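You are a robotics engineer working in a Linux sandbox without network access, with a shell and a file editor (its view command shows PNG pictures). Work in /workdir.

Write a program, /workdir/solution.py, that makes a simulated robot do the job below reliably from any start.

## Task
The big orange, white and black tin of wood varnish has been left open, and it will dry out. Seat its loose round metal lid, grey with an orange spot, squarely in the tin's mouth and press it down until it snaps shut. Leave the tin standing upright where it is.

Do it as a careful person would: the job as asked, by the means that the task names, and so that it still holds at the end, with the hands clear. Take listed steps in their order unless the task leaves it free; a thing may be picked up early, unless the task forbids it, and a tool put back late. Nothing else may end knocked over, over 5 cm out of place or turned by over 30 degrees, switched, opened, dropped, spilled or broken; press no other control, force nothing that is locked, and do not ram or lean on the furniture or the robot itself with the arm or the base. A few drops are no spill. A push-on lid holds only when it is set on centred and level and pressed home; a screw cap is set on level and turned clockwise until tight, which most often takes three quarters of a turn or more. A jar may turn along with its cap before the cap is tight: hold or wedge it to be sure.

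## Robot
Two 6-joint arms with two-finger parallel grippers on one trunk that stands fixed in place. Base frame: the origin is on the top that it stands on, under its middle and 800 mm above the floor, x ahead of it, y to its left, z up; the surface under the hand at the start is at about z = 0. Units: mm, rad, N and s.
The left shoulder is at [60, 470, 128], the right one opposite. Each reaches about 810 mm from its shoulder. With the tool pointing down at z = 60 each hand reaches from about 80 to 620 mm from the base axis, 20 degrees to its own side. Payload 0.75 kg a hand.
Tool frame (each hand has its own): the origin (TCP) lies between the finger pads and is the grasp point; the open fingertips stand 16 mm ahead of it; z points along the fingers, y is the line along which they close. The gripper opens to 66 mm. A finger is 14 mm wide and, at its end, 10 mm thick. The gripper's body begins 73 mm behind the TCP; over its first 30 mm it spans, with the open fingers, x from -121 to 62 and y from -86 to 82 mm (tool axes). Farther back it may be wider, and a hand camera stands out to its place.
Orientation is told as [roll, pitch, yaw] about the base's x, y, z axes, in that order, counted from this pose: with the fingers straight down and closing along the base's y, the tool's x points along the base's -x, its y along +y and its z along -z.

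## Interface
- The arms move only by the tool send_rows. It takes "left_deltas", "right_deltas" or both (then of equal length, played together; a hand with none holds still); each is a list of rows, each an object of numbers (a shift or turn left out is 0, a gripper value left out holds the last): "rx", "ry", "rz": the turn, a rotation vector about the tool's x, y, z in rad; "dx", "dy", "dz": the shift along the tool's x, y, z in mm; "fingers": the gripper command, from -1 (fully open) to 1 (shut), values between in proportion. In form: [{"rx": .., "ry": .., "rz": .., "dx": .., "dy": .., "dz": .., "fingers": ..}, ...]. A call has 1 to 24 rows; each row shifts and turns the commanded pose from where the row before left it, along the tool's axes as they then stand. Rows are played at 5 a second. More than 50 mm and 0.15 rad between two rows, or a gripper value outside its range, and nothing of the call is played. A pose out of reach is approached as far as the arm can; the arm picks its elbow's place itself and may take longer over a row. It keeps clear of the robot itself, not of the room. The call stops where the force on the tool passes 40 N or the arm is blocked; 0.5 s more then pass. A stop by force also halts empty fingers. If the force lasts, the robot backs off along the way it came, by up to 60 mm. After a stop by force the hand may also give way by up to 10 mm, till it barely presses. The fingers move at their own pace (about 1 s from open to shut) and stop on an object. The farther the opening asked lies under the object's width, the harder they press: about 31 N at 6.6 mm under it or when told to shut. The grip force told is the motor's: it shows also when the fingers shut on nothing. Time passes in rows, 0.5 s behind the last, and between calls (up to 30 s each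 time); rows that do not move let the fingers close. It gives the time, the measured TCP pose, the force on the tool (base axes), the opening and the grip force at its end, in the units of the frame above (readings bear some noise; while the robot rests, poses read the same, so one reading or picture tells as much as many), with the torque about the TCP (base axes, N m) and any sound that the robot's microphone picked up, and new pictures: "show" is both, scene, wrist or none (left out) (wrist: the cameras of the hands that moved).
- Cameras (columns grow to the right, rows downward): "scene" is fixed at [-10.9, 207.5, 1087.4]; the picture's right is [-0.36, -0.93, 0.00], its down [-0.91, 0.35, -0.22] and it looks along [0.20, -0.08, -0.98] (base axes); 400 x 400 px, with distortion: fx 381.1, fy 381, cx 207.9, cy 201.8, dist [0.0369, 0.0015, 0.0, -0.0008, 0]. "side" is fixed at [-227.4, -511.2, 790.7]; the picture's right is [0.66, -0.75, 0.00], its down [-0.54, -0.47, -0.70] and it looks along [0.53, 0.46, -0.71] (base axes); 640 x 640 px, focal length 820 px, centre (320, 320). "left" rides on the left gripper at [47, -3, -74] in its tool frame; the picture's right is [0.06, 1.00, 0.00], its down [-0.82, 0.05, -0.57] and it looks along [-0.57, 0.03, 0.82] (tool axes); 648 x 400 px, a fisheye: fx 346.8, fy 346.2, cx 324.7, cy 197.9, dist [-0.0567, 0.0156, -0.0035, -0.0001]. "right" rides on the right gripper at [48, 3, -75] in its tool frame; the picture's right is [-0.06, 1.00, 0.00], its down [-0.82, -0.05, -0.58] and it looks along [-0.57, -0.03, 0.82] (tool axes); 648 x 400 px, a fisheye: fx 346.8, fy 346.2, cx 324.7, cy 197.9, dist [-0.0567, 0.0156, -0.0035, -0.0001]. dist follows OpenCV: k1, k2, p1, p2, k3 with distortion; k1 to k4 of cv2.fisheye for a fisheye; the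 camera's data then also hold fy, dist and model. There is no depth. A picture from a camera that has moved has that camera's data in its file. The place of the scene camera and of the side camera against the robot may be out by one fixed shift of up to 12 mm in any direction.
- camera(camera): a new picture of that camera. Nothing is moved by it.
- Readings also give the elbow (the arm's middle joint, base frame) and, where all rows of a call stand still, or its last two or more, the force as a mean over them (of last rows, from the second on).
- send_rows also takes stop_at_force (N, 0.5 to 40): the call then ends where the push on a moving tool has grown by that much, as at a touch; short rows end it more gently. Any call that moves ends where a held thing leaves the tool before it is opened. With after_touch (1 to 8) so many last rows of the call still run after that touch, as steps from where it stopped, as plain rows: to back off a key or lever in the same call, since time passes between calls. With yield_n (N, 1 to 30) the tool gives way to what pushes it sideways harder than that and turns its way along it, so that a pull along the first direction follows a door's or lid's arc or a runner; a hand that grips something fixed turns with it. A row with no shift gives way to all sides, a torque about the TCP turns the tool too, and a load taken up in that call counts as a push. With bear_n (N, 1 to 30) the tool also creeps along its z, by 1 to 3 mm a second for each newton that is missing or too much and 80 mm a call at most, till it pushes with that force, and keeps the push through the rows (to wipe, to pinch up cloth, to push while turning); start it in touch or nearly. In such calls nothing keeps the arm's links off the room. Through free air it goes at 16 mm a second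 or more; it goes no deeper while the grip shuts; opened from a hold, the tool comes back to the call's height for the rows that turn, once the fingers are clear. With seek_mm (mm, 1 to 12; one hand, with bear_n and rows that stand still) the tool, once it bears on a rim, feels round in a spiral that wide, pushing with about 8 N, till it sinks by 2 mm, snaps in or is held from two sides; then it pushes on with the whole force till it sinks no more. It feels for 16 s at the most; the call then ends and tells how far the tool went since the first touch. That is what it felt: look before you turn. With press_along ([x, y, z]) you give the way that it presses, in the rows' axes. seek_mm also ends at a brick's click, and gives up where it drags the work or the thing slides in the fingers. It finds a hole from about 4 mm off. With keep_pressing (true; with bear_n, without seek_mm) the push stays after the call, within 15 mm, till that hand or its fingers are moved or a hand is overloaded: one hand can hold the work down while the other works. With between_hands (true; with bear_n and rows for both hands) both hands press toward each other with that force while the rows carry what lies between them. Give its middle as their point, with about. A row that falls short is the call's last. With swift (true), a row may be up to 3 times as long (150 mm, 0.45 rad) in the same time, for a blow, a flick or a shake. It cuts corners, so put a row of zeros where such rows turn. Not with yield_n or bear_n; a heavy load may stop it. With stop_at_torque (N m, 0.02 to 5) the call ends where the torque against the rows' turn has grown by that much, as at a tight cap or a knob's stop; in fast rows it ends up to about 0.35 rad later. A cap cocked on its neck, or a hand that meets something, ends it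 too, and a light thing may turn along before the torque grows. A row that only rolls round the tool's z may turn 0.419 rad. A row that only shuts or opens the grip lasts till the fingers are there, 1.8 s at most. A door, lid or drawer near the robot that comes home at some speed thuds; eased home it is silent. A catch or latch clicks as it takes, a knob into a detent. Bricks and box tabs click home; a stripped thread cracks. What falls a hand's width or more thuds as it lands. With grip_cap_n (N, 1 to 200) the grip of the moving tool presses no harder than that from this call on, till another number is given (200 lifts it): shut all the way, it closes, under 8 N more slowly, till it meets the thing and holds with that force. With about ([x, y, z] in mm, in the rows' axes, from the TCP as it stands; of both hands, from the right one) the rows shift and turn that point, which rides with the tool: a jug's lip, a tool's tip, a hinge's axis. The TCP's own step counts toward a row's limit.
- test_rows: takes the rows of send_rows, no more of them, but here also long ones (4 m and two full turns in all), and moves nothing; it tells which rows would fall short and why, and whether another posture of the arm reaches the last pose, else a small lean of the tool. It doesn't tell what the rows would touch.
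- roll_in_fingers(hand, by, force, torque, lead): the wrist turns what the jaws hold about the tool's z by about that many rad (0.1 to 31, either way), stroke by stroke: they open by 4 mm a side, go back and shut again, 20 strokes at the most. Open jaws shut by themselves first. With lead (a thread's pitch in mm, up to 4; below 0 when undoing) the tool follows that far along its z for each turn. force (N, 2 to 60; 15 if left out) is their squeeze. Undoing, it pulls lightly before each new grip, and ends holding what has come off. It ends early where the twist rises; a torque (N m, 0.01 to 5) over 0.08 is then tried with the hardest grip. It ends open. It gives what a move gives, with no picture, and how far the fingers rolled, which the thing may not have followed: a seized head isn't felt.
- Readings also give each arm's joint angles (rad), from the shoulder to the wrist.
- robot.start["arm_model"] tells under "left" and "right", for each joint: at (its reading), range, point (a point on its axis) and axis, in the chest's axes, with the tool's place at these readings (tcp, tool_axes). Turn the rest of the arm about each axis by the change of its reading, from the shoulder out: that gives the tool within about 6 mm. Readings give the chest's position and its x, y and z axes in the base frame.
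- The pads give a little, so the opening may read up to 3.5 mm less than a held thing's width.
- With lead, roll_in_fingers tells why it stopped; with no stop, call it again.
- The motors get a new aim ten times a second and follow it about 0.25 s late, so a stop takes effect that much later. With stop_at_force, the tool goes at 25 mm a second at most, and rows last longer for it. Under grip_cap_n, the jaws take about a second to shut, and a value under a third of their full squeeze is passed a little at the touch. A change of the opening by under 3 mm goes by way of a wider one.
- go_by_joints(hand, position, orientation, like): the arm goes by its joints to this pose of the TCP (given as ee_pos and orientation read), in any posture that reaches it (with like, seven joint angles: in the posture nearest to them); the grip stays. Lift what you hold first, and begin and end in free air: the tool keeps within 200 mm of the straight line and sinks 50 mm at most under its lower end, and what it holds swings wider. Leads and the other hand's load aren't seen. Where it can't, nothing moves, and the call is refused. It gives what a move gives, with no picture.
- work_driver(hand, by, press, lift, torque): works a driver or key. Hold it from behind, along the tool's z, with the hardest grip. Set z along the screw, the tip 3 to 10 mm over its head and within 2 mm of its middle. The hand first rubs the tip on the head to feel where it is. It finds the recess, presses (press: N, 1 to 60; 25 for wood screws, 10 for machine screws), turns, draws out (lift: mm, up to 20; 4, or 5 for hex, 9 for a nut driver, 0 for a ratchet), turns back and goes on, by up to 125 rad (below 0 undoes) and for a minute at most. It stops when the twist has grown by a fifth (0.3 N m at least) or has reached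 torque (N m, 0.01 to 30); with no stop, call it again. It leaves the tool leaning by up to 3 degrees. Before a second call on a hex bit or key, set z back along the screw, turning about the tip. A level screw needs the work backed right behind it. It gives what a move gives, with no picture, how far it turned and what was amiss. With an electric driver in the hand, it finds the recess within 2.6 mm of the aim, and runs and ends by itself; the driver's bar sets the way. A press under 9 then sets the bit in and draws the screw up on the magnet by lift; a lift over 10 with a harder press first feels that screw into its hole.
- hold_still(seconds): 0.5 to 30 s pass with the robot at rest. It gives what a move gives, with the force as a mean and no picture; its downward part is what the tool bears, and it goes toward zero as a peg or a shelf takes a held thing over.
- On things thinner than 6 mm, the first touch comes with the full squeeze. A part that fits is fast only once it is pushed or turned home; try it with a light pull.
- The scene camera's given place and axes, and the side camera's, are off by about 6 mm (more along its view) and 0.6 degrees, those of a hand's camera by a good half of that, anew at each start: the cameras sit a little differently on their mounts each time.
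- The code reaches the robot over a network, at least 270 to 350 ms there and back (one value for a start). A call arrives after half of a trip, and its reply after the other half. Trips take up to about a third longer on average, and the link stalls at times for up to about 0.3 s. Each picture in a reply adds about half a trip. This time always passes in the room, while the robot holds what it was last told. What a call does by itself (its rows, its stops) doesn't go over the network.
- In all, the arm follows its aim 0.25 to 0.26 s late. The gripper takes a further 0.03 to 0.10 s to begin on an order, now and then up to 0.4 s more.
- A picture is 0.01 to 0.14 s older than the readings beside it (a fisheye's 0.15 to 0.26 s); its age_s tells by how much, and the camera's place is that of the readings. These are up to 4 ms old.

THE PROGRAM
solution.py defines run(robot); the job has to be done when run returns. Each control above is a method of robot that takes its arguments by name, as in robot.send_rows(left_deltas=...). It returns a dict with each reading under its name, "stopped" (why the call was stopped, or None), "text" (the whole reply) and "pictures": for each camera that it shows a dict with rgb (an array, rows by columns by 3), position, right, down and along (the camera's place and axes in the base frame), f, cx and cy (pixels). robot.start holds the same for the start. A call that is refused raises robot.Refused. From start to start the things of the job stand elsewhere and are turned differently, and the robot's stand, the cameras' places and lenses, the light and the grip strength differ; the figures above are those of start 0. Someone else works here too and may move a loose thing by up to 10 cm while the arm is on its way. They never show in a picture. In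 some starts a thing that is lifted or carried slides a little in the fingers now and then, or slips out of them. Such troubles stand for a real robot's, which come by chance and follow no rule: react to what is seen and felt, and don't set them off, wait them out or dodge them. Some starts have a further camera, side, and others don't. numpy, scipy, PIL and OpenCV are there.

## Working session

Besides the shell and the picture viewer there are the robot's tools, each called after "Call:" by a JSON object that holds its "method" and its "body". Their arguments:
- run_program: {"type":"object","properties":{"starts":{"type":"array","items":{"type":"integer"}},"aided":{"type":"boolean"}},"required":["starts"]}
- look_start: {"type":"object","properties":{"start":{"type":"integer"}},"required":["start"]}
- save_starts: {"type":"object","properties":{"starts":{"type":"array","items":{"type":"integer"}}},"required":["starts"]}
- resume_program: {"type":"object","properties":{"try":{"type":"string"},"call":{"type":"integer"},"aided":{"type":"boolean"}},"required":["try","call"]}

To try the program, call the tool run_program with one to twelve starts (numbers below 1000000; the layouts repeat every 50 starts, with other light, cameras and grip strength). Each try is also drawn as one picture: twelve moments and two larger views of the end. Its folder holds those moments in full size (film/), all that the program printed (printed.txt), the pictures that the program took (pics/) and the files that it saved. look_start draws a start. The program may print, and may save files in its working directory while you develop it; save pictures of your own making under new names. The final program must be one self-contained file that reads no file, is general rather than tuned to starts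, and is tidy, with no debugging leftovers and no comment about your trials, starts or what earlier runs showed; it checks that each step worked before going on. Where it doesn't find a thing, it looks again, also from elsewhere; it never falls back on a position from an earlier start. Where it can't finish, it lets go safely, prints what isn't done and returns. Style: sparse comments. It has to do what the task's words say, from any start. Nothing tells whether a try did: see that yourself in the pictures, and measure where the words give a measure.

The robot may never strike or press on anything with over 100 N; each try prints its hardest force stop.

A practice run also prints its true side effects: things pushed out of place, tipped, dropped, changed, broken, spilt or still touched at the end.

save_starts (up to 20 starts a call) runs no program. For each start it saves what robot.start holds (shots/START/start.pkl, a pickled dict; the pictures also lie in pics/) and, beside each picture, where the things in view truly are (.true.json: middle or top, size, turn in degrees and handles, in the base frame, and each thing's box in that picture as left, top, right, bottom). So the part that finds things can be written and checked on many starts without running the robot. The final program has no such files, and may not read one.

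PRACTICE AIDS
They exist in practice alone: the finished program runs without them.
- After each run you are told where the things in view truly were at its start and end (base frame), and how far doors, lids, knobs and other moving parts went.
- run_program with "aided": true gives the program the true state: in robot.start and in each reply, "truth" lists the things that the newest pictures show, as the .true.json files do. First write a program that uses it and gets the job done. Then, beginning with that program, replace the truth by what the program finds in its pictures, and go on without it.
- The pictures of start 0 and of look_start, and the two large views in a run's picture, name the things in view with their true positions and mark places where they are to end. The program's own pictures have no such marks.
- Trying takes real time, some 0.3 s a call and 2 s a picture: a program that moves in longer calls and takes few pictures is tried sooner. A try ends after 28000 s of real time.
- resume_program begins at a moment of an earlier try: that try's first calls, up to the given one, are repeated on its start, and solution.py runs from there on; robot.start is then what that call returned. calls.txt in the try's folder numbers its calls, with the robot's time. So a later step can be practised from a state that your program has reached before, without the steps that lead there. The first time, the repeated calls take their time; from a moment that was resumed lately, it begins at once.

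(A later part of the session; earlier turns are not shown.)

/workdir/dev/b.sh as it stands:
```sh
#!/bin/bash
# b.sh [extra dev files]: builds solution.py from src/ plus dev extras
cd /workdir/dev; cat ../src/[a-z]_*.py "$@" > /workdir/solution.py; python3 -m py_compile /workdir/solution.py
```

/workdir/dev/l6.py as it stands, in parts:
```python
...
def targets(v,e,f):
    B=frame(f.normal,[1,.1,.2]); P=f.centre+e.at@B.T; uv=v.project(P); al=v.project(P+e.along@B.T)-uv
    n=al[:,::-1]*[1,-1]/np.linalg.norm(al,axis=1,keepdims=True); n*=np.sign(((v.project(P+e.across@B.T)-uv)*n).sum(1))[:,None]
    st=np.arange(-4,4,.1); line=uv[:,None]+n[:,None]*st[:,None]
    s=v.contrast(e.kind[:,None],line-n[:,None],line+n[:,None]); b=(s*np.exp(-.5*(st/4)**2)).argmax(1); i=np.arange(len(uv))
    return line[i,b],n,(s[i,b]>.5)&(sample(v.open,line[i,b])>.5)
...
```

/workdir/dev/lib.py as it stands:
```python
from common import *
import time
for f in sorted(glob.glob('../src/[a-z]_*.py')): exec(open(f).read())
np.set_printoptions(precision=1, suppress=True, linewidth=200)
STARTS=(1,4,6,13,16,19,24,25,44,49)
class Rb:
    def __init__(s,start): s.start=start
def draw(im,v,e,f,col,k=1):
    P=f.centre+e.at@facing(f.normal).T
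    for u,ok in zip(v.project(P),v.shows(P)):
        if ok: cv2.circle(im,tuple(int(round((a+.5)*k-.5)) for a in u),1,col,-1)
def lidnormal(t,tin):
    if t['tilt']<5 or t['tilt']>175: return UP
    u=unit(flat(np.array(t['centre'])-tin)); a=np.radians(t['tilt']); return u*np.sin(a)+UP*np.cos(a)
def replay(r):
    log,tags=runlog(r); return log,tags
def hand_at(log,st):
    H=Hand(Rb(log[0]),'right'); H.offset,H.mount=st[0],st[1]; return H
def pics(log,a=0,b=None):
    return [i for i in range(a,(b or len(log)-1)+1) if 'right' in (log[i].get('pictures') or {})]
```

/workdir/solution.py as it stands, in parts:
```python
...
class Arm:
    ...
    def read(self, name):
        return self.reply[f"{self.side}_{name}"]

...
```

```bash
cd /workdir; sed -n 420,850p solution.py
```

```text
            trust *= np.where(edges.kind == WARM, 4, 1)
            slopes = np.stack([((pixels(x + d) - uv) * normal).sum(1) for d in np.diag(units)], 1) / units
            step = np.zeros(5)
            for _ in range(6):
                miss = steps[best] - slopes @ step
                weighted = slopes.T * trust / (1 + (miss / max(0.5, width / 4)) ** 2)
                step = np.linalg.solve(weighted @ slopes + np.diag(prior ** 2),
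                                       weighted @ steps[best] - prior ** 2 * (x - np.r_[guess.centre, 0, 0]))
            x = x + step
        found = Found(x[:3], (base @ turn([x[3], x[4], 0]))[:, 2], 0.0, edges)
        return found._replace(score=self.rate(edges, found))


def grid(middle, half, step, heights=(0,)):
    side = np.arange(-(half // step), half // step + 1) * step
    points = np.stack(np.meshgrid(side, side, heights), -1).reshape(-1, 3)
    return middle + points[np.hypot(points[:, 0], points[:, 1]) <= half]


def outline(found, radius):
    return found.centre + ring(radius, 0, ANY).at @ facing(found.normal).T


def tin_hull(top):
    return np.vstack([top + ring(RIM_R, height, ANY).at for height in (0, -TIN_H / 2, -TIN_H)])


def levels(lift):
    return np.arange(-(lift // 12), lift // 12 + 1) * 12


def locate(view, edges, near, reach, lift):
    """The best place for a level thing within reach of a point, and within lift of its height."""
    places = grid(near, reach, 5, levels(lift))
    uv = view.project(places)
    inside = (np.abs(uv - view.middle) < view.middle + 20).all(1)
    places = places[inside & (np.hypot(places[:, 0], places[:, 1]) > POST_R + 20)]
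    if not len(places):
        return Found(near, UP, 0.0, edges)
    rough = view.search(edges, places, reach=4)
    return view.search(edges, grid(rough.centre, 6, 2, np.array([-1, -0.5, 0, 0.5, 1]) * min(lift, 8)), reach=2)


def has_spot(view, lid):
    spot, face = (sample(view.warm, view.project(outline(lid, radius))) for radius in (9, 30))
    return view.rate(SPOT, lid) > 0.55 and np.percentile(spot, 30) > np.percentile(face, 75) + 0.5


def is_lid(view, lid, expected=False):
    if lid.edges is LID_FACE:
        return lid.score > 0.5 and has_spot(view, lid)
    inside = np.vstack([outline(lid, radius) for radius in (12, 25, 38)])
    inside = inside[view.shows(inside)]
    if len(inside) < 80 or has_spot(view, lid):
        return False
    even = is_leaning(lid) or np.ptp(np.percentile(sample(view.light, view.project(inside)), (5, 95))) < 1.4
    return lid.score > (0.45 if expected else 0.55 if even else 0.7)  # the tin's shadow swallows part of its edge


def find_level(view, edges, near, reach, lift, lean, expected=False):
    """A level lid with a given side up."""
    lid = view.fit(edges, locate(view, edges, near, reach, lift), lean, lift / 4)
    if not is_lid(view, lid, expected):
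        return None
    if edges is LID_FACE and is_on_tin(lid):  # there its edge is easily taken for the tin's
        return view.fit(SPOT, lid._replace(normal=UP), lean, lift / 4)._replace(edges=edges)
    return lid


def fit_under(view, lid, lean):
    """The tin under a lid. Little of it shows, so several places are tried; the true rim has no edge beyond it."""
    view, beyond = (view.without(outline(lid, EDGE_R + margin), 1) for margin in (0.5, 3))
    under, guesses = lid.centre - UP * FACE_Z, []
    places = grid(under, TIN_R + 8, 2.5)
    scores = view.scores(tin_edges(view.eye - under, True), places, np.eye(3), 2)
    for gap in (3, 3, 3, 8, 8, 8):
        place = places[scores.argmax()]
        scores[np.linalg.norm(places - place, axis=1) < gap] = -np.inf
        edges = tin_edges(view.eye - place, True)
        guesses.append(view.fit(edges, lid._replace(centre=place), lean / 2, 0.75, (2, 1.5, 1.2)))
    return max(guesses, key=lambda tin: view.rate(tin.edges, tin, 1) - beyond.rate(ring(RIM_R + 3, 0, ANY), tin, 1) / 2)


def fit_open(view, near, reach, lift, lean):
    """The open tin. The varnish below its mouth has much the same outline, so each height is tried."""
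    edges, guesses = TIN_TOP if unit(view.eye - near)[2] > 0.6 else tin_edges(view.eye - near), []
    for level in levels(lift):
        rough = view.fit(edges, locate(view, edges, near + UP * level, reach, min(lift, 6)), lean, min(lift / 2, 6))
        guesses.append(view.fit(tin_edges(view.eye - rough.centre), rough, lean, lift / 4))
    return max(guesses, key=lambda tin: tin.score)


def find_tin(view, near, reach, lift, lean, covered=True):
    """The middle of the tin's mouth, and the lid if it lies on the tin."""
    lid = find_level(view, LID_FACE, near + UP * FACE_Z, reach + TIN_R, lift, lean) if covered else None
    tin = fit_under(view, lid, lean) if lid else fit_open(view, near, reach, lift, lean)
    return (tin if tin.score > (0.42 if lid else 0.5) else None), lid


def find_leaning(view, top, edges):
    around, tilt = (a.ravel() for a in np.meshgrid(np.radians(np.arange(0, 360, 3)), np.radians(np.arange(48, 91, 3))))
    out = np.stack([np.cos(around), np.sin(around), 0 * around], 1)
    normals = out * np.sin(tilt)[:, None] + UP * np.cos(tilt)[:, None]
    slopes = UP * np.sin(tilt)[:, None] - out * np.cos(tilt)[:, None]
    centres = top - UP * TIN_H + out * (TIN_R + 2 * LID_R * np.cos(tilt))[:, None] + slopes * LID_R + normals * FACE_Z
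    sight = view.eye - centres
    shown = (sight * normals).sum(1) > 0.3 * np.linalg.norm(sight, axis=1)
    shown &= (sight * out).sum(1) > 0
    if not shown.any():
        return None
    return refit_leaning(view, view.search(edges, centres[shown], normals[shown]))


def refit_leaning(view, lid, expected=False):
    near = view.search(lid.edges, grid(lid.centre, 8, 2, (-4, -2, 0, 2, 4)), lid.normal[None], 2)
    lid = view.fit(lid.edges, near, 0.05, 2.0)
    return lid if is_lid(view, lid, expected) else None


def find_again(view, lid):
    if is_leaning(lid):
        return refit_leaning(view, lid, True)
    return find_level(view, lid.edges, lid.centre, 20, 8, 0.02, True)


def find_lying(view, top, reach, lift, lean):
    """The lid flat on the table, either way up."""
    beside, near = view.without(tin_hull(top), 1), flat(top) + UP * FACE_Z
    return (find_level(beside, LID_FACE, near, reach, lift, lean)
            or find_level(beside, LID_BACK, near, reach, lift, lean))


def is_leaning(lid):
    return lid.normal[2] < 0.8


def is_on_tin(lid):
    return lid.centre[2] > 0.8 * TIN_H


class Table:
    """Tells bare table from the things on it, by a picture from above."""

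    def __init__(self, view, top, lid, margin=1):
        for known in [tin_hull(top), flat(top) + ring(95, 0, ANY).at] + ([outline(lid, LID_R)] if lid else []):
            view = view.without(known, 3)
        tint = view.warm * 30 / np.exp(view.light / 4)
        around = view.project(grid(flat(top), 220, 10))
        around = around[sample(view.open, around) > 0.5]
        light = sample(view.light, around)
        usual = np.percentile(light, 60)
        odd = (tint > np.median(sample(tint, around)[light >= usual]) + 0.13) | (view.light < usual - 3.6)
        odd = odd * cv2.erode(view.open, np.ones((margin, margin)))
        odd = cv2.morphologyEx(odd.astype(np.uint8), cv2.MORPH_OPEN, np.ones((2, 2), np.uint8))
        self.view, self.gap = view, cv2.distanceTransform(1 - odd, cv2.DIST_L2, 3)

    def room(self, points):
        """How far the nearest of some points is from anything else on the table, or from its near edge."""
        if not len(points):
            return np.inf
        below = points * [1, 1, 0]
        scale = np.linalg.norm(below - self.view.eye, axis=1) / self.view.focal[0]
        return min((sample(self.gap, self.view.project(below)) * scale).min(), below[:, 0].min() + 50)


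class Hand(Arm):
    """An arm with its camera, which picks its own poses and ways around the tin."""

    CAMERA = np.array([48.0, 3.0, -75.0])
    SIGHT = frame([-np.sin(0.28), 0, np.cos(0.28)], [1, 0, 0])

    def __init__(self, robot, side):
        super().__init__(robot, side)
        self.mount = np.zeros(3)
        self.load = np.zeros((0, 3))

    def points(self, poses, width):
        shape = np.vstack([hand_points(width), self.load])
        return np.array([p + shape @ R.T for p, R in poses])

    def strain(self, poses, width, least=0.03):
        """How near some poses come to the joints' ends and to the robot itself; infinite if too near."""
        joints = np.array([self.ik(p, R) for p, R in poses])
        margin = min(map(self.margin, joints))
        if margin < least or np.abs(np.diff(joints, axis=0)).max(initial=0) > 2:
            return np.inf
        x, y, z = self.points(poses, width).reshape(-1, 3).T
        post = np.hypot(x + POST_SLANT * np.maximum(z - 100, 0), y) - np.interp(z, (65, 110), (POST_R, 22))
        gap = min(post.min(), np.hypot(x - self.shoulder[0], y - self.shoulder[1]).min() - 80)
        return np.inf if gap < 15 else 5 * max(0, 0.4 - margin) + max(0, 50 - gap) / 25

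    def lacking(self, pose):
        return max(0, SAFE_Z - self.points([pose], MAX_OPEN)[..., 2].min())

    def raised(self, p, R):
        return p + UP * self.lacking((p, R)), R

    def sweep(self, p, R):
        """The way to a pose by the joints, over the top of the things on the table."""
        goal, way = self.nearest(p, R), []
        for s in np.linspace(0, 1, int(np.linalg.norm(goal - self.aim) / 0.11) + 2)[1:]:
            q = self.aim + (goal - self.aim) * s
            for _ in range(3):
                q[:3] += (self.ik(*self.raised(*self.fk(q))) - q)[:3] * 0.7
            way.append(self.near(*self.fk(q)))
        return way

    def travel(self, p, R, width=None, **options):
        if self.lacking(self.goal()) > 5:
            self.move(*self.raised(*self.goal()), step=20)
        above = self.raised(p, R)
        if not np.isfinite(self.strain(self.sweep(*above), self.width, -0.1)):
            self.follow(self.sweep(*self.rest()))
        self.follow(self.sweep(*above) + self.line(p, R, 12, above), width, **options)

    def rest(self):
        return self.shoulder + [250, -20 * np.sign(self.shoulder[1]), 180], frame(-UP, [-1, 0, 0])

    def aimed(self, target, direction, distance, roll):
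        R = frame(direction, heading(roll)) @ self.SIGHT.T
        return target - direction * distance - R @ self.CAMERA, R

    def holds(self):
        return self.width == 0 and 1.2 < self.read("opening") < 9

    def view(self, reply=None):
        reply = reply or self.reply
        (p0, R0), (p, R) = self.told(reply), self.pose(reply)
        view = View(reply["pictures"][self.side], p - R @ R0.T @ p0 + R @ self.mount, R @ R0.T)
        half = reply[f"{self.side}_opening"] / 2
        finger = [(x, half + y, TIP_Z - d)
                  for d in (0, 45) for x in (-2 - 0.17 * d, 9 + 0.33 * d) for y in (0, 2 + 0.55 * d)]
        for part in (np.array(finger), block((-20, 24), (half, half + 42), (-60, -42))):
            for side in (-1, 1):
                view = view.without(p + part * [1, side, 1] @ R.T, 4)
        return view

    def find_mount(self, replies):
        """Where the camera truly sits, from where it sees the fingertips."""
        shifts = []
        for reply in replies:
            p, R = self.told(reply)
            view = View(reply["pictures"][self.side], -R.T @ p, R.T)
            edges = finger_edges(reply[f"{self.side}_opening"])
            rough = view.search(edges, grid(np.zeros(3), 11, 1, np.arange(-10.5, 11, 1.5)), reach=0.8)
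            tips = view.fit(edges, rough, 1e-4, reaches=(1.2, 0.8, 0.6, 0.6))
            if tips.score > 0.75:
                shifts.append(-tips.centre)
        if shifts:
            self.mount = np.median(shifts, 0)

    def find_offsets(self, replies, near, covered, lift, lean):
        """Fits the joints' offsets to several looks at the tin. Returns the tin's place, and their spread in mm."""
        marks = []
        for reply in replies:
            view, (p, R) = self.view(reply), self.pose(reply)
            for k, found in enumerate(find_tin(view, near, 30 + lift, lift, lean, covered)):
                if found and found.score > 0.5:
                    ray = unit(found.centre - view.eye)
                    marks.append((k, self.joints(reply) - self.offset, (found.centre - p) @ R, found.normal @ R, ray))
        if len(marks) < 2:
            raise Setback("the hand's camera doesn't find the tin")

        def misses(x):
            out = []
            for k, q, centre, normal, ray in marks:
                p, R = self.fk(q + x[:6])
                miss = p + R @ centre - np.r_[x[6 + 2 * k:8 + 2 * k], TIN_H + k * FACE_Z]
                out += [(miss - ray * (miss @ ray) / 2) / 2, (R @ normal)[:2] / (0.06 if ray[2] < -0.92 else 0.02)]
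            return np.concatenate(out)

        def errors(x):
            out, likely = misses(x), [0.02, 0.02, 0.02, 0.06, 0.04, 0.06]
            return np.r_[out / (1 + out ** 2 / 2) ** 0.25, x[:6] / likely, (x[6:8] - x[8:]) / 100]

        x = least_squares(errors, np.r_[self.offset, near[:2], near[:2]], x_scale="jac").x
        self.aim = self.aim + x[:6] - self.offset
        self.offset = x[:6]
        spread = np.sort(2 * np.linalg.norm(misses(x).reshape(-1, 5)[:, :3], axis=1))
        return np.r_[x[6:8], TIN_H], spread[-1 - len(marks) // 4]



def tin_room(points, top):
    """How far the nearest of some points is from the tin."""
    points = points.reshape(-1, 3) - top
    return np.maximum(np.hypot(points[:, 0], points[:, 1]) - TIN_R, points[:, 2]).min()


def held_at(point, place, R):
    """The pose that has a point of the tool at a place."""
    return place - R @ point, R


class Lever:
    """Poses for raising a flat lid about its foot, the edge that rests against the tin."""

    WIDTH = 48.0
    OUTER, BETWEEN, INNER = WIDTH / 2 + TIP_T, 0.0, -WIDTH / 2
    SPAN = 2 * LID_R

    def __init__(self, tin, toward, side):
        self.toward, self.side = toward, side
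        self.foot = flat(tin) - toward * (TIN_R + 0.5)

    def pose(self, rise, lean, reach=SPAN, part=OUTER, push=0.0):
        R = frame(tipped(self.toward, lean), self.side * np.cross(UP, self.toward))
        place = self.foot + self.toward * push + reach * tipped(-self.toward, 90 + rise)
        return held_at(TIP + [0, self.side * part, 0], place, R)

    def arc(self, rises):
        """The outer corner of one finger pushes all the way, so that the lid stays clamped."""
        knots = [0, 2, 15, 30, 45, 60]
        columns = [-4, -4, -4, -4, 5, 25], [104, 104, 104, 104, 103, 102], [7, 9, 14, 18, 19, 19]
        poses = []
        for rise in rises:
            lean, reach, push = (np.interp(rise, knots, column) for column in columns)
            poses.append(self.pose(rise, lean, reach, push=push))
        return poses

    def outline(self):
        return [self.pose(0, -4, self.SPAN + 15), self.pose(45, 5, push=19), self.pose(82, 48, push=15),
                self.pose(48, 44, self.SPAN - 22, self.INNER, 15)]

    def corner(self, pose, part=OUTER):
        return pose[0] + pose[1] @ (TIP + [0, self.side * part, 0]) - self.foot


class Job:
    BITE = 22.0  # how far the fingers reach in over the lid's edge
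    PINCH = 24.0
    SEATED, IN_PLACE = 6.0, 8.0

    def __init__(self, robot):
        self.robot = robot
        self.arm, self.idle = Hand(robot, "right"), Hand(robot, "left")
        self.dice = np.random.default_rng(0)
        self.setbacks = self.drags = self.strokes = self.presses = self.returns = 0
        self.tin = self.home = self.hint = self.doubted = self.taken_at = None
        self.tables, self.tried = [], []
        self.scene_shift, self.astray = np.zeros(3), np.zeros(3)
        self.pressed = self.shut = False
        self.nudged = 0  # how far the hand may have moved the tin since the last look
        self.spot_side = 1

    def room(self, points):
        return min((table.room(points) for table in self.tables), default=np.inf)

    def cost(self, poses, width):
        cost = self.arm.strain(poses, width)
        if np.isfinite(cost):
            points = self.arm.points(poses, width).reshape(-1, 3)
            cost += max(0, 20 - self.room(points[points[:, 2] < 20])) / 4
            cost += max(0, 10 - self.room(points[points[:, 2] < 60])) / 8
        return cost + 0.1 * np.linalg.norm(self.arm.ik(*poses[0]) - self.arm.aim)

    def best(self, plans, purpose):
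        """The cheapest of some (cost, plan) pairs; after setbacks the choice varies."""
        plans = [(cost + 0.15 * self.setbacks * self.dice.random(), plan) for cost, plan in plans if np.isfinite(cost)]
        if not plans:
            raise Setback(f"no way to {purpose}")
        return min(plans, key=lambda pair: pair[0])[1]

    def scene(self):
        return View(self.robot.camera(camera="scene")["pictures"]["scene"], self.scene_shift)

    def look(self, target, sights, across=None):
        """Looks at a place along one of some (direction, distance) lines, the first being the best."""
        plans = []
        for rank, (direction, distance) in enumerate(sights):
            for roll in np.radians(np.arange(0, 360, 20)):
                pose = self.arm.aimed(target, direction, distance, roll)
                askew = 0 if across is None else abs(heading(roll) @ across) / 50
                plans.append((self.cost([pose], MAX_OPEN) + askew + 0.7 * rank, pose))
        if not any(np.isfinite(cost) for cost, _ in plans):
            return None
        self.arm.travel(*self.best(plans, "look"), width=MAX_OPEN, wait=2, show="wrist")
        return self.arm.view()

    def look_down(self, place, other=None):
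        """Looks from above at a place, or at two."""
        other = place if other is None else other
        sights = [(-UP, 300), (-UP, 250), (tipped(unit(flat(place - self.arm.shoulder)), 20), 280)]
        view = self.look(flat(place + other) / 2 + UP * 60, sights, flat(other - place))
        if not view:
            raise Setback("no way to look from above")
        return view

    def look_from(self, azimuth, aside=0, slants=(35, 25)):
        sights = [(tipped(-heading(azimuth), slant), distance) for slant in slants for distance in (280, 230)]
        return self.look(flat(self.tin) + heading(azimuth) * aside + UP * 70, sights)

    def note_tin(self, centre):
        """A move that the robot can't have caused gives the tin a new home."""
        centre = flat(centre) + UP * TIN_H
        if self.home is not None and apart(centre, self.tin) > 10 + self.nudged:
            self.home = self.home + centre - self.tin
        self.tin, self.nudged = centre, 0

    def scan(self):
        """With the hand out of the way, finds the tin, a hint of the lid and the bare table."""
        self.arm.travel(*self.arm.rest())
        view, middle = self.scene(), np.array([250, -100, TIN_H])
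        tin = find_tin(view, middle, 400, 1, 0.01, False)[0] or find_tin(view, middle, 400, 1, 0.01)[0]
        places = [np.array([x, y, TIN_H]) for x in (170, 380) for y in (-250, -70, 110)]
        while not tin and places:
            place = places.pop(0)
            tin = find_tin(self.look_down(place), place, 160, 36, 0.1)[0]
        if not tin:
            raise Setback("the tin is nowhere to be seen")
        self.note_tin(tin.centre)
        lid = find_lying(view, self.tin, 320, 1, 0.01)
        self.hint = lid.centre if lid else None
        self.tables[:1] = [Table(view, self.tin, lid)]

    def prepare(self):
        """Clears the other hand away, and calibrates the working arm on the tin."""
        arm = self.arm
        self.idle.travel(*self.idle.rest())
        self.scan()
        covered = bool(find_tin(self.look_down(self.tin), self.tin, 66, 36, 0.1)[1])
        replies = [arm.reply]
        for azimuth in np.radians([75, 15, -45, 135, 45, 105]) * np.sign(arm.shoulder[1]):
            if len(replies) < 4 and self.look_from(azimuth):
                replies.append(arm.reply)
        arm.find_mount(replies)
        tin = self.tin
        for lift, lean in ((36, 0.1), (12, 0.04), (12, 0.03)):
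            tin, spread = arm.find_offsets(replies, tin, covered, lift, lean)
        if spread > 4 + self.setbacks or self.tin_moved(8 + 4 * self.setbacks):
            raise Setback("the looks at the tin don't agree")
```

```bash
cd /workdir; sed -n 850,1270p solution.py
```

```text
            raise Setback("the looks at the tin don't agree")
        self.scene_shift = self.scene_shift + tin - self.tin
        self.hint = None if self.hint is None else self.hint + tin - self.tin
        self.tables[0].view.eye = self.tables[0].view.eye + tin - self.tin
        self.tin, self.home = tin, tin - self.astray

    def change_hands(self, reach):
        """Hands the work over if the tin is beyond a reach, and nearer to the other arm."""
        if apart(self.tin, self.arm.shoulder) < max(reach, apart(self.tin, self.idle.shoulder) + 10):
            return False
        self.arm, self.idle = self.idle, self.arm
        self.astray, self.home = self.tin - self.home, None
        return True

    def survey(self):
        """A fresh look at the tin and the lid. Returns the lid."""
        lid = self.find_from_above()
        if not lid:
            self.scan()
            lid = self.find_from_above() or self.look_around()
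        if not lid:
            raise Setback("the lid is nowhere to be seen")
        self.hint = lid.centre
        return lid

    def find_from_above(self):
        view = self.look_down(self.tin, self.hint)
        tin, lid = find_tin(view, self.tin, 110, 12, 0.04)
        if not tin:
            return None
        self.note_tin(tin.centre)
        if not lid:
            lid = find_lying(view, tin.centre, 300, 12, 0.02)
            if lid:
                self.tables.append(Table(view, tin.centre, lid, 15))
        return lid and lid._replace(centre=flat(lid.centre) + UP * (FACE_Z + TIN_H * is_on_tin(lid)))

    def find_from_side(self, azimuth):
        view = self.look_from(azimuth, 45, (35, 25, 15, 5))
        if not view:
            return None
        tin = find_tin(view, self.tin, 25, 12, 0.04, False)[0]
        top = tin.centre if tin and abs(tin.centre[2] - TIN_H) < 8 else self.tin
        lid = find_leaning(view, top, LID_FACE) or find_lying(view, top, 300, 12, 0.02)
        lid = lid or find_leaning(view, top, LEANING_BACK)
        return lid and lid._replace(centre=lid.centre + self.tin - top)

    def look_around(self):
        for azimuth in np.radians([-20, 50, -85, 115, -150]):
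            lid = self.find_from_side(azimuth)
            if lid and is_leaning(lid):
                return self.find_from_side(bearing(lid.normal)) or lid
            if lid:
                self.hint = lid.centre
                return self.find_from_above()
        return None

    def tin_moved(self, by=15):
        tin = find_tin(self.scene(), self.tin, 110, 1, 0.01, False)[0]
        return bool(tin) and apart(tin.centre, self.tin) > by

    def look_close(self, lid, pose, width):
        """Finds the lid from the posture that will touch it. A doubt calls for a fresh look, once for each place."""
        self.arm.travel(*self.arm.near(*pose), width=width, wait=2, show="wrist")
        found = find_again(self.arm.view(), lid)
        doubt = not found or apart(found.centre, lid.centre) > 12 or (lid.centre[2] < 20 and self.tin_moved())
        if doubt and (self.doubted is None or apart(self.doubted, lid.centre) > 4):
            self.doubted = lid.centre
            raise Setback("the close look doesn't show things where they were")
        self.doubted = None
        return found or lid

    def levers(self, azimuth):
        for side in (1, -1):
            lever = Lever(self.tin, -heading(azimuth), side)
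            yield self.cost(lever.outline(), Lever.WIDTH), lever

    def round_tin(self, lid, azimuth):
        """The way for a flat lid's middle to a place next to the tin."""
        start, away = bearing(lid.centre - self.tin), apart(lid.centre, self.tin)
        swing = wrapped(azimuth - start)
        steps = np.linspace(0, 1, int((abs(swing) * 130 + abs(away - 110)) / 8) + 2)
        bulge = min(1, abs(swing)) * max(0, 130 - away)
        return [flat(self.tin) + heading(start + swing * s) * (away + (110 - away) * s + bulge * np.sin(np.pi * s))
                for s in steps], swing

    def take_flat(self, lid):
        """Raises the lid where it lies if that is a good place for it, or else draws it to one."""
        start, away = bearing(lid.centre - self.tin), apart(lid.centre, self.tin)
        plans = []
        for azimuth in start + np.radians(np.arange(-170, 180, 10)):
            way, swing = self.round_tin(lid, azimuth)
            cost, lever = min(self.levers(azimuth), key=lambda pair: pair[0])
            cost += sum(np.clip(2.5 - 6 * apart(lever.toward, other), 0, 2) for other in self.tried)
            ready = abs(swing) < 0.01 and away < 122
            if not ready:
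                room = self.room(np.array(way[1:])) - LID_R
                cost += 1 + abs(swing) + np.clip(8 - room, 0, 30) / 6
            plans.append((cost, (ready, lever, way)))
        ready, lever, way = self.best(plans, "raise the lid")
        if ready:
            self.raise_flat(lid, lever)
        else:
            self.drag(lid, [place + UP * LID_T for place in way])

    def drag(self, lid, way):
        """Presses the shut fingers on the lid, off its middle if the post is too near, and draws it along a way."""
        arm, plans = self.arm, []
        outs = [unit(flat(place - self.tin)) for place in way]
        for aside, lean, roll in itertools.product((0, 30), (0, 12, 24), np.radians(np.arange(0, 360, 30))):
            turns = [frame(tipped(-out, lean), turn(UP * roll) @ out) for out in outs]
            poses = [held_at(TIP, place + unit(flat(way[0])) * aside, R) for place, R in zip(way, turns)]
            poses = [(p + UP * (LID_T - low), R) for (p, R), low in zip(poses, arm.points(poses, 0)[..., 2].min(1))]
            if tin_room(arm.points(poses, 0), self.tin) > 12:
                plans.append((self.cost(poses[::4] + poses[-1:], 0) + lean / 40 + aside / 5, poses))
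        poses = self.best(plans, "draw the lid along")
        fix = self.land(lid, *poses[0], 3)
        self.drags += 1
        fix = fix - UP * arm.stride() * min(1 + 0.6 * self.drags, 2.5)
        arm.follow([(p + fix, R) for p, R in poses], touching=True)
        arm.shift(UP * 30, step=10)
        self.hint = way[-1]

    def land(self, lid, p, R, force):
        """Presses the shut fingers on the lid with some force. Returns how far that is from the planned place."""
        fix = self.look_close(lid, (p - R[:, 2] * 120, R), 0).centre - lid.centre
        self.arm.move(p + fix + UP * 9, step=7)
        self.nudged = 35
        self.arm.bear_down(self.arm.touch_down(25) + force)
        return self.arm.goal()[0] - p

    def raise_flat(self, lid, lever):
        """Swings the lid up against the tin, lets it sink back onto the other finger and grips it."""
        arm = self.arm
        landing = apart(lid.centre, self.tin) - TIN_R + LID_R + 8
        p, R = lever.pose(0, -4, landing)
        fix = self.look_close(lid, (p + UP * 85 + lever.toward * 30, R), Lever.WIDTH).centre - lid.centre
        lever.foot = lever.foot + fix
        arm.move(p + fix + UP * 40, R, step=10)
        arm.move(p + fix + UP * 9, R, step=7)
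        arm.touch_down(20)
        arm.relax()
        lever.foot[2] += lever.corner(arm.pose())[2]
        self.tried.append(lever.toward)
        self.nudged = 35
        arm.move(*lever.arc([0])[0], step=4, touching=True)
        arm.follow(lever.arc(np.interp(np.arange(1, 13), [0, 4, 8, 12], [0, 2, 15, 30])), touching=True)
        corner = lever.corner(arm.pose())
        slid = corner @ lever.toward + np.sqrt(Lever.SPAN ** 2 - corner[2] ** 2) + 1.5
        arm.follow(lever.arc(np.linspace(32.5, 60, 12)), touching=True)
        lever.foot = lever.foot + lever.toward * slid
        reach = min(np.linalg.norm(lever.corner(arm.pose())), Lever.SPAN) - 2.5
        arm.follow([lever.pose(60 + 22 * s, 25 + 21 * s, reach) for s in np.arange(1, 9) / 8])
        for _ in range(2):
            arm.move(*lever.pose(65, 48, Lever.SPAN + 1, Lever.BETWEEN), step=4, wait=1)
        arm.move(*lever.pose(48, 44, Lever.SPAN - self.BITE, Lever.INNER), step=5)
        arm.move(*lever.pose(48, 42, Lever.SPAN - self.BITE, Lever.BETWEEN), step=5, width=0, wait=4, touching=True)
        self.lift(UP * 40 - lever.toward * 30, lever.side if lid.edges is LID_FACE else -lever.side,
                  TIP + [0, 0, LID_R - self.BITE])

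    def pinch(self, lid, top, side, flip, entry, pitch, splay):
        """Poses to look at a leaning lid, to start, to meet its edge and to grip it; and its middle in the hand."""
        level = unit(np.cross(UP, lid.normal))
        edge, back = (side * level * np.cos(a) + np.cross(lid.normal, level) * np.sin(a)
                      for a in np.radians([entry, pitch]))
        z = -back * np.cos(np.radians(splay)) - lid.normal * np.sin(np.radians(splay))
        R = frame(z, flip * np.cross(lid.normal, back))
        p = lid.centre + edge * LID_R + lid.normal * 3 - R @ TIP
        grip = p + z * self.BITE
        ease = np.clip(3 - tin_room(grip + hand_points(self.PINCH) @ R.T, top), 0, 12) * 1.3
        reach = self.BITE * back - LID_R * edge
        poses = [(p - z * 30 + lid.normal * 75, R), (p - z * 20, R), (p, R), (grip + lid.normal * ease, R)]
        return poses, TIP + [reach @ R[:, 0], 0, -reach @ back], ease

    def take_leaning(self, lid):
        """Pinches a leaning lid by its side, where the tin curves away behind it."""
        arm, plans = self.arm, []
        for plan in itertools.product((1, -1), (1, -1), (20, 30, 40), (40, 50, 60, 70), (0, 10, 20)):
            poses, _, ease = self.pinch(lid, self.tin, *plan)
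            entry, pitch, splay = plan[2:]
            room = tin_room(arm.points(poses[2:3], self.PINCH), self.tin)
            if room > 2 and pitch - entry <= 40 and arm.points(poses, self.PINCH)[..., 2].min() > 30:
                cost = max(0, 7 - room) / 3 + ease / 6 + splay / 20 + (pitch - entry) / 40
                plans.append((cost + self.cost(poses, self.PINCH), plan))
        plan = self.best(plans, "pinch the lid")
        found = self.look_close(lid, self.pinch(lid, self.tin, *plan)[0][0], self.PINCH)
        (_, start, edge, grip), middle, _ = self.pinch(found, self.tin + found.centre - lid.centre, *plan)
        arm.move(start[0] - start[1][:, 2] * 10, start[1], step=15)
        arm.move(*start, step=5)
        self.nudged = 35
        arm.follow(arm.line(*edge, step=6) + arm.line(*grip, step=5, start=edge), touching=True)
        arm.grip(0)
        side = np.sign(grip[1][:, 1] @ lid.normal)
        self.lift(UP * 25 + flat(lid.normal) * 30, side if lid.edges is LID_FACE else -side, middle)

    def lift(self, by, spot_side, middle):
        self.taken_at = self.arm.goal()
        self.arm.shift(by, step=8, wait=1)
        if not self.arm.holds():
            raise Setback("the fingers didn't get the lid")
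        self.spot_side = spot_side
        self.arm.load = middle + ring(LID_R, 0, ANY).at[:, [0, 2, 1]]

    def find_held(self):
        """Finds the lid in the fingers, where it may have slid, by its place against the tin."""
        arm, view = self.arm, self.scene()
        p, R = arm.pose()
        places = TIP + grid(np.zeros(3), LID_R + 8, 2)[:, [0, 2, 1]]
        lid = view.fit(SPOT, view.search(SPOT, p + places @ R.T, R[None, :, 1] * self.spot_side), 0.01, 1)
        if not has_spot(view, lid):
            return
        tin = fit_open(view.without(outline(lid, LID_R), 1), self.tin, 20, 1, 0.01)
        seen = lid.centre + (self.tin - tin.centre) * (tin.score > 0.5)
        slid = ((seen - p) @ R - arm.load.mean(0)) * [1, 0, 1]
        if np.linalg.norm(slid) > 6:
            arm.load = arm.load + slid

    def lay_pose(self, top, out, pitch):
        """Holds the lid just over the rim, as near the middle as the lower finger allows."""
        z = tipped(-out, 90 - pitch)
        R = frame(z, self.spot_side * np.cross(UP, z))
        middle = self.arm.load.mean(0)
        jut, edge = unit(flat(R @ (TIP - middle))), (self.arm.load - middle) @ R.T
        fingers = np.vstack([hand_points(width) for width in (4, 20, 36)]) @ R.T
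        for offset in range(10, 46):
            over_rim = np.linalg.norm(edge + jut * offset, axis=1) > MOUTH_R - 3
            p = top + jut * offset + UP * (LID_T / 2 + 2.5 - edge[over_rim, 2].min()) - R @ middle
            if tin_room(p + fingers, top) > 10:
                break
        return p, R

    def lay(self):
        """Lays the held lid on the tin, spot up and jutting out toward the hand."""
        arm, plans = self.arm, []
        for azimuth in np.radians(np.arange(0, 360, 15)):
            for pitch in (13, 17, 21):
                p, R = self.lay_pose(self.tin, heading(azimuth), pitch)
                hover = arm.near(p + heading(azimuth) * 60 + UP * 110 + R[:, 0] * 17, R)
                cost = self.cost([hover, (p, R)], 54) + pitch / 8
                if np.isfinite(cost):
                    cost += self.awkward(p + R @ arm.load.mean(0) - self.tin) / 2
                    plans.append((cost, (hover, heading(azimuth), pitch)))
        hover, out, pitch = self.best(plans, "lay the lid on")
        arm.travel(*hover, wait=2, show="wrist")
        p, R = arm.pose()
        tin = fit_open(arm.view().without(p + arm.load @ R.T, 6), self.tin, 120, 3, 0.04)
        if tin.score < 0.42:
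            self.scan()
            raise Setback("the tin isn't where it was")
        if not arm.holds():
            raise Setback("the lid has slipped out")
        self.note_tin(tin.centre)
        self.find_held()
        p, R = self.lay_pose(tin.centre, out, pitch)
        arm.move(p + UP * 30, R, step=15)
        self.nudged, self.hint = 35, None
        for _ in range(3):
            arm.move(p + UP * 12, step=6)
            arm.move(p, step=4, wait=1, touching=True)
            height = arm.pose()[0][2]
            arm.grip(20)
            if arm.pose()[0][2] < height + 2.5:
                return self.let_go(out)
            arm.grip(0)  # the lower finger met the rim
            arm.shift(UP * 12, step=6, touching=True)
            p = p + out * 7
        raise Setback("the rim is in the fingers' way")

    def let_go(self, out):
        self.arm.load = self.arm.load[:0]
        for width in (36, 52):
            self.arm.grip(width)
        self.arm.shift(out * 40, step=8)

    def stroke(self, penalty, start, end, width):
        return penalty + self.cost([(start[0] + UP * 45, start[1]), start, end], width), (start, end)

    def push(self, lid, start, end, width):
        """Pushes from one pose to another, below the rim. Returns the direction."""
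        arm, (p, R), end = self.arm, start, end[0]
        fix = self.look_close(lid, held_at(TIP, lid.centre - R[:, 2] * 110, R), width).centre - lid.centre
        arm.move(p + fix + UP * 45, R, step=20)
        arm.move(p + fix, step=10)
        self.nudged, self.hint = apart(p, end), None
        ahead = unit(end - p)
        arm.move(end + fix, step=3, wait=1, touching=True)
        arm.shift(ahead * np.clip(arm.lag() @ ahead, 0, 8), step=3, wait=1, touching=True)
        return ahead

    def squarings(self, jut):
        """Strokes in which the open fingers push a jutting lid in, until both their tips meet the tin.

        The tips lead, so that the lid stays loose and a little short of the mouth while the tin is felt.
        """
        meet, clear = np.sqrt(TIN_R ** 2 - (MAX_OPEN / 2) ** 2), np.hypot(*jut[:2]) + 14
        for swerve, flip, lean in itertools.product((0, -0.3, 0.3, -0.6, 0.6), (1, -1), (12, 9)):
            out = heading(bearing(jut) + swerve)
            R = frame(tipped(-out, lean), flip * out)
            p, R = held_at([1 - 5 * flip, 0, TIP_Z], self.tin + out * meet - UP * 16, R)
            yield self.stroke(4 * abs(swerve) + (12 - lean) / 3, (p + out * clear, R), (p - out * 4, R), MAX_OPEN)

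    def awkward(self, jut):
        return min(6, *(cost for cost, _ in self.squarings(jut)))

    def centre(self, lid):
        """Squares the lid with the rim, or first draws it round to a side where that can be done."""
        jut = flat(lid.centre - self.tin)
        if self.awkward(jut) < 6:
            self.push(lid, *self.best(self.squarings(jut), "centre the lid"), MAX_OPEN)
            self.arm.shift(UP * 28, step=1.5, touching=True)  # rising slowly, the tips wipe the lid flush with the wall
            self.strokes += 1
            return
        sides = [heading(bearing(jut) + swing) * 25 for swing in np.radians([45, -45, 70, -70, 95, -95])]
        way = min(sides, key=self.awkward) - jut
        self.land(lid, *self.upright(self.tin - way / 2 + UP * FACE_Z), 3)
        self.arm.shift(way - UP, step=5, touching=True)
        self.arm.shift(UP * 35, step=6)

    def upright(self, place):
        poses = [held_at(TIP, place, frame(-UP, heading(roll))) for roll in np.arange(12) * np.pi / 6]
        return self.best([(self.cost([pose], 0), pose) for pose in poses], "press on the lid")

    def snapped(self):
        return "snap" in self.arm.heard + self.idle.heard

    def press(self, lid):
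        """Presses the lid home. With no snap heard, wipes over it: the next look shows if it is still loose."""
        arm = self.arm
        self.land(lid, *self.upright(lid.centre), min(18 + 4 * self.presses, 28))
        arm.follow([], wait=3)
        self.presses += 1
        if not self.snapped():
            start = arm.pose()[0]
            while apart(arm.pose()[0], start) < 10:
                if apart(arm.goal()[0], start) > 30:
                    raise Setback("the fingers are stuck on the lid")
                arm.shift(heading(0) * 6, step=2, touching=True)
        self.pressed = True
        arm.shift(UP * 35, step=6)

    def put_back(self, lid):
        """The shut fingers slide the tin back to where it stood."""
        way, plans = self.home - self.tin, []
        for swerve, roll, lean in itertools.product((0, -0.35, 0.35, -0.7, 0.7), np.arange(8) * np.pi / 4, (0, 12, 24)):
            ahead = heading(bearing(way) + swerve)
            R = frame(tipped(-ahead, lean), turn(UP * roll) @ ahead)
            p, R = held_at(TIP, self.tin - ahead * (TIN_R + 6 + lean / 4) - UP * 14, R)
            start, end = p - ahead * 17, p + ahead * (way @ ahead)
            plans.append(self.stroke(5 * abs(swerve) + lean / 12 + abs(np.sin(2 * roll)) / 2, (start, R), (end, R), 0))
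        self.returns += 1
        ahead = self.push(lid, *self.best(plans, "slide the tin back"), 0)
        self.arm.shift(-ahead * 18, step=4)

    def step(self):
        """Does the next thing that the job needs. Returns True when nothing is left to do."""
        if self.home is None:
            self.prepare()
        if self.carries():
            self.lay()
            return False
        lid = self.survey()
        offset, on_tin = apart(lid.centre, self.tin), is_on_tin(lid)
        self.shut = self.pressed = self.pressed and on_tin and offset < self.SEATED
        allowed = self.SEATED if self.shut or self.snapped() else min(1.8 + 0.4 * self.strokes, 3.2)
        juts = on_tin and offset > allowed
        far_will_do = not on_tin or juts and self.awkward(lid.centre - self.tin) < 2
        if self.change_hands(600 if far_will_do else 480):
            return False
        if not on_tin:
            self.take_leaning(lid) if is_leaning(lid) else self.take_flat(lid)
        elif juts:
            self.centre(lid)
        elif not self.shut:
            self.press(lid)
        elif apart(self.tin, self.home) > self.IN_PLACE and self.returns < 5:
            self.put_back(lid)
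        else:
            return True
        return False

    def carries(self):
        if not self.arm.holds():
            self.arm.load = self.arm.load[:0]
        return len(self.arm.load) > 0

    def back_off(self):
        if self.arm.lacking(self.arm.goal()) > 5:
            self.arm.shift(-self.arm.goal()[1][:, 2] * 35 + UP * 8, step=8, touching=True)

    def withdraw(self):
        """Puts the lid back if it is still in the fingers, and takes the hand away."""
        if self.carries():
            p, R = self.taken_at
            self.arm.travel(p, R)
            self.arm.grip(20)
            self.let_go(-R[:, 2])
        self.arm.travel(*self.arm.rest())

    def attempt(self, action):
        try:
            return action()
        except Setback as setback:
            print(f"Setback: {setback}")
            self.setbacks += 1
            if action != self.back_off:
                self.attempt(self.back_off)
            return False

    def do(self):
        for _ in range(30):
            if self.attempt(self.step) or self.setbacks > 7:
                break
        self.attempt(self.withdraw)
        astray = np.linalg.norm(self.astray if self.home is None else self.tin - self.home)
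        print("The lid is shut." if self.shut else "Not done: the lid is not shut on the tin.")
        if astray > self.IN_PLACE:
            print(f"Not done: the tin stands about {astray:.0f} mm from where it stood.")


def run(robot):
    Job(robot).do()
```

```bash
cd /workdir; python3 - <<'E'
import ast,collections,re
src=open('solution.py').read()
t=ast.parse(src)
defs=[]
for n in ast.walk(t):
    if isinstance(n,(ast.FunctionDef,ast.ClassDef)): defs.append(n.name)
for n in t.body:
    if isinstance(n,ast.Assign):
        for x in ast.walk(n.targets[0]):
            if isinstance(x,ast.Name): defs.append(x.id)
for d in set(defs):
    if len(re.findall(r'\b'+d+r'\b',src))<2: print('unused',d)
print(max(len(l) for l in src.splitlines()))
E
python3 -m pyflakes solution.py 2>&1 | head; cat dev/pm.py
```

```text
120
python3.13: No module named pyflakes
from lib import *
import json,sys
from PIL import Image
# pm.py run: lid-tin offsets measured in the hand pictures of a clean run
def pic(f):
    d=json.load(open(f[:-4]+'.json')); d['rgb']=np.array(Image.open(f).convert('RGB'))
    return {k:np.array(v) if isinstance(v,list) else v for k,v in d.items()}
if __name__=='__main__':
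    r=sys.argv[1]; near=np.array([float(sys.argv[2]),float(sys.argv[3]),TIN_H]); tiles=[]
    for f in sorted(glob.glob('../runs/%s/pics/*_[rl]*.png'%r))[-int(sys.argv[4]):]:
        p=pic(f); v=View(p); tin,lid=find_tin(v,near,50,24,0.08)
        print(f[-13:],lid and tin and ((lid.centre-tin.centre)[:2],round(tin.score,2)))
        if lid:
            c=v.project(lid.centre[None])[0].astype(int); im=np.pad(p['rgb'],((120,120),(120,120),(0,0)))[c[1]:c[1]+240,c[0]:c[0]+240]
            tiles.append(cv2.resize(im,None,fx=1.6,fy=1.6,interpolation=cv2.INTER_CUBIC))
    cv2.imwrite('../v.png',np.hstack(tiles)[...,::-1])
```

```bash
cd /workdir; tail -c 60 src/e_hand.py | cat -A | tail -4; head -c 40 src/f_job.py | cat -A | head -4; python3 - <<'E'
p='src/e_hand.py'
s=open(p).read()
f=open('src/f_job.py').read()
lead=len(f)-len(f.lstrip('\n'))
s=s.rstrip('\n')+'\n'*(3-lead)
open(p,'w').write(s)
E
cd dev && ./b.sh; cd ..; python3 -c "
s=open('solution.py').read(); print('\n\n\n\n' in s, len(s.splitlines()))"; cp solution.py final_053.py; md5sum solution.py
```

```text
eturn np.r_[x[6:8], TIN_H], spread[-1 - len(marks) // 4]$
$
$
$
def tin_room(points, top):$
    """How faFalse 1269
be19e0a82302d8fab6ad115b4f97904a  solution.py
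```

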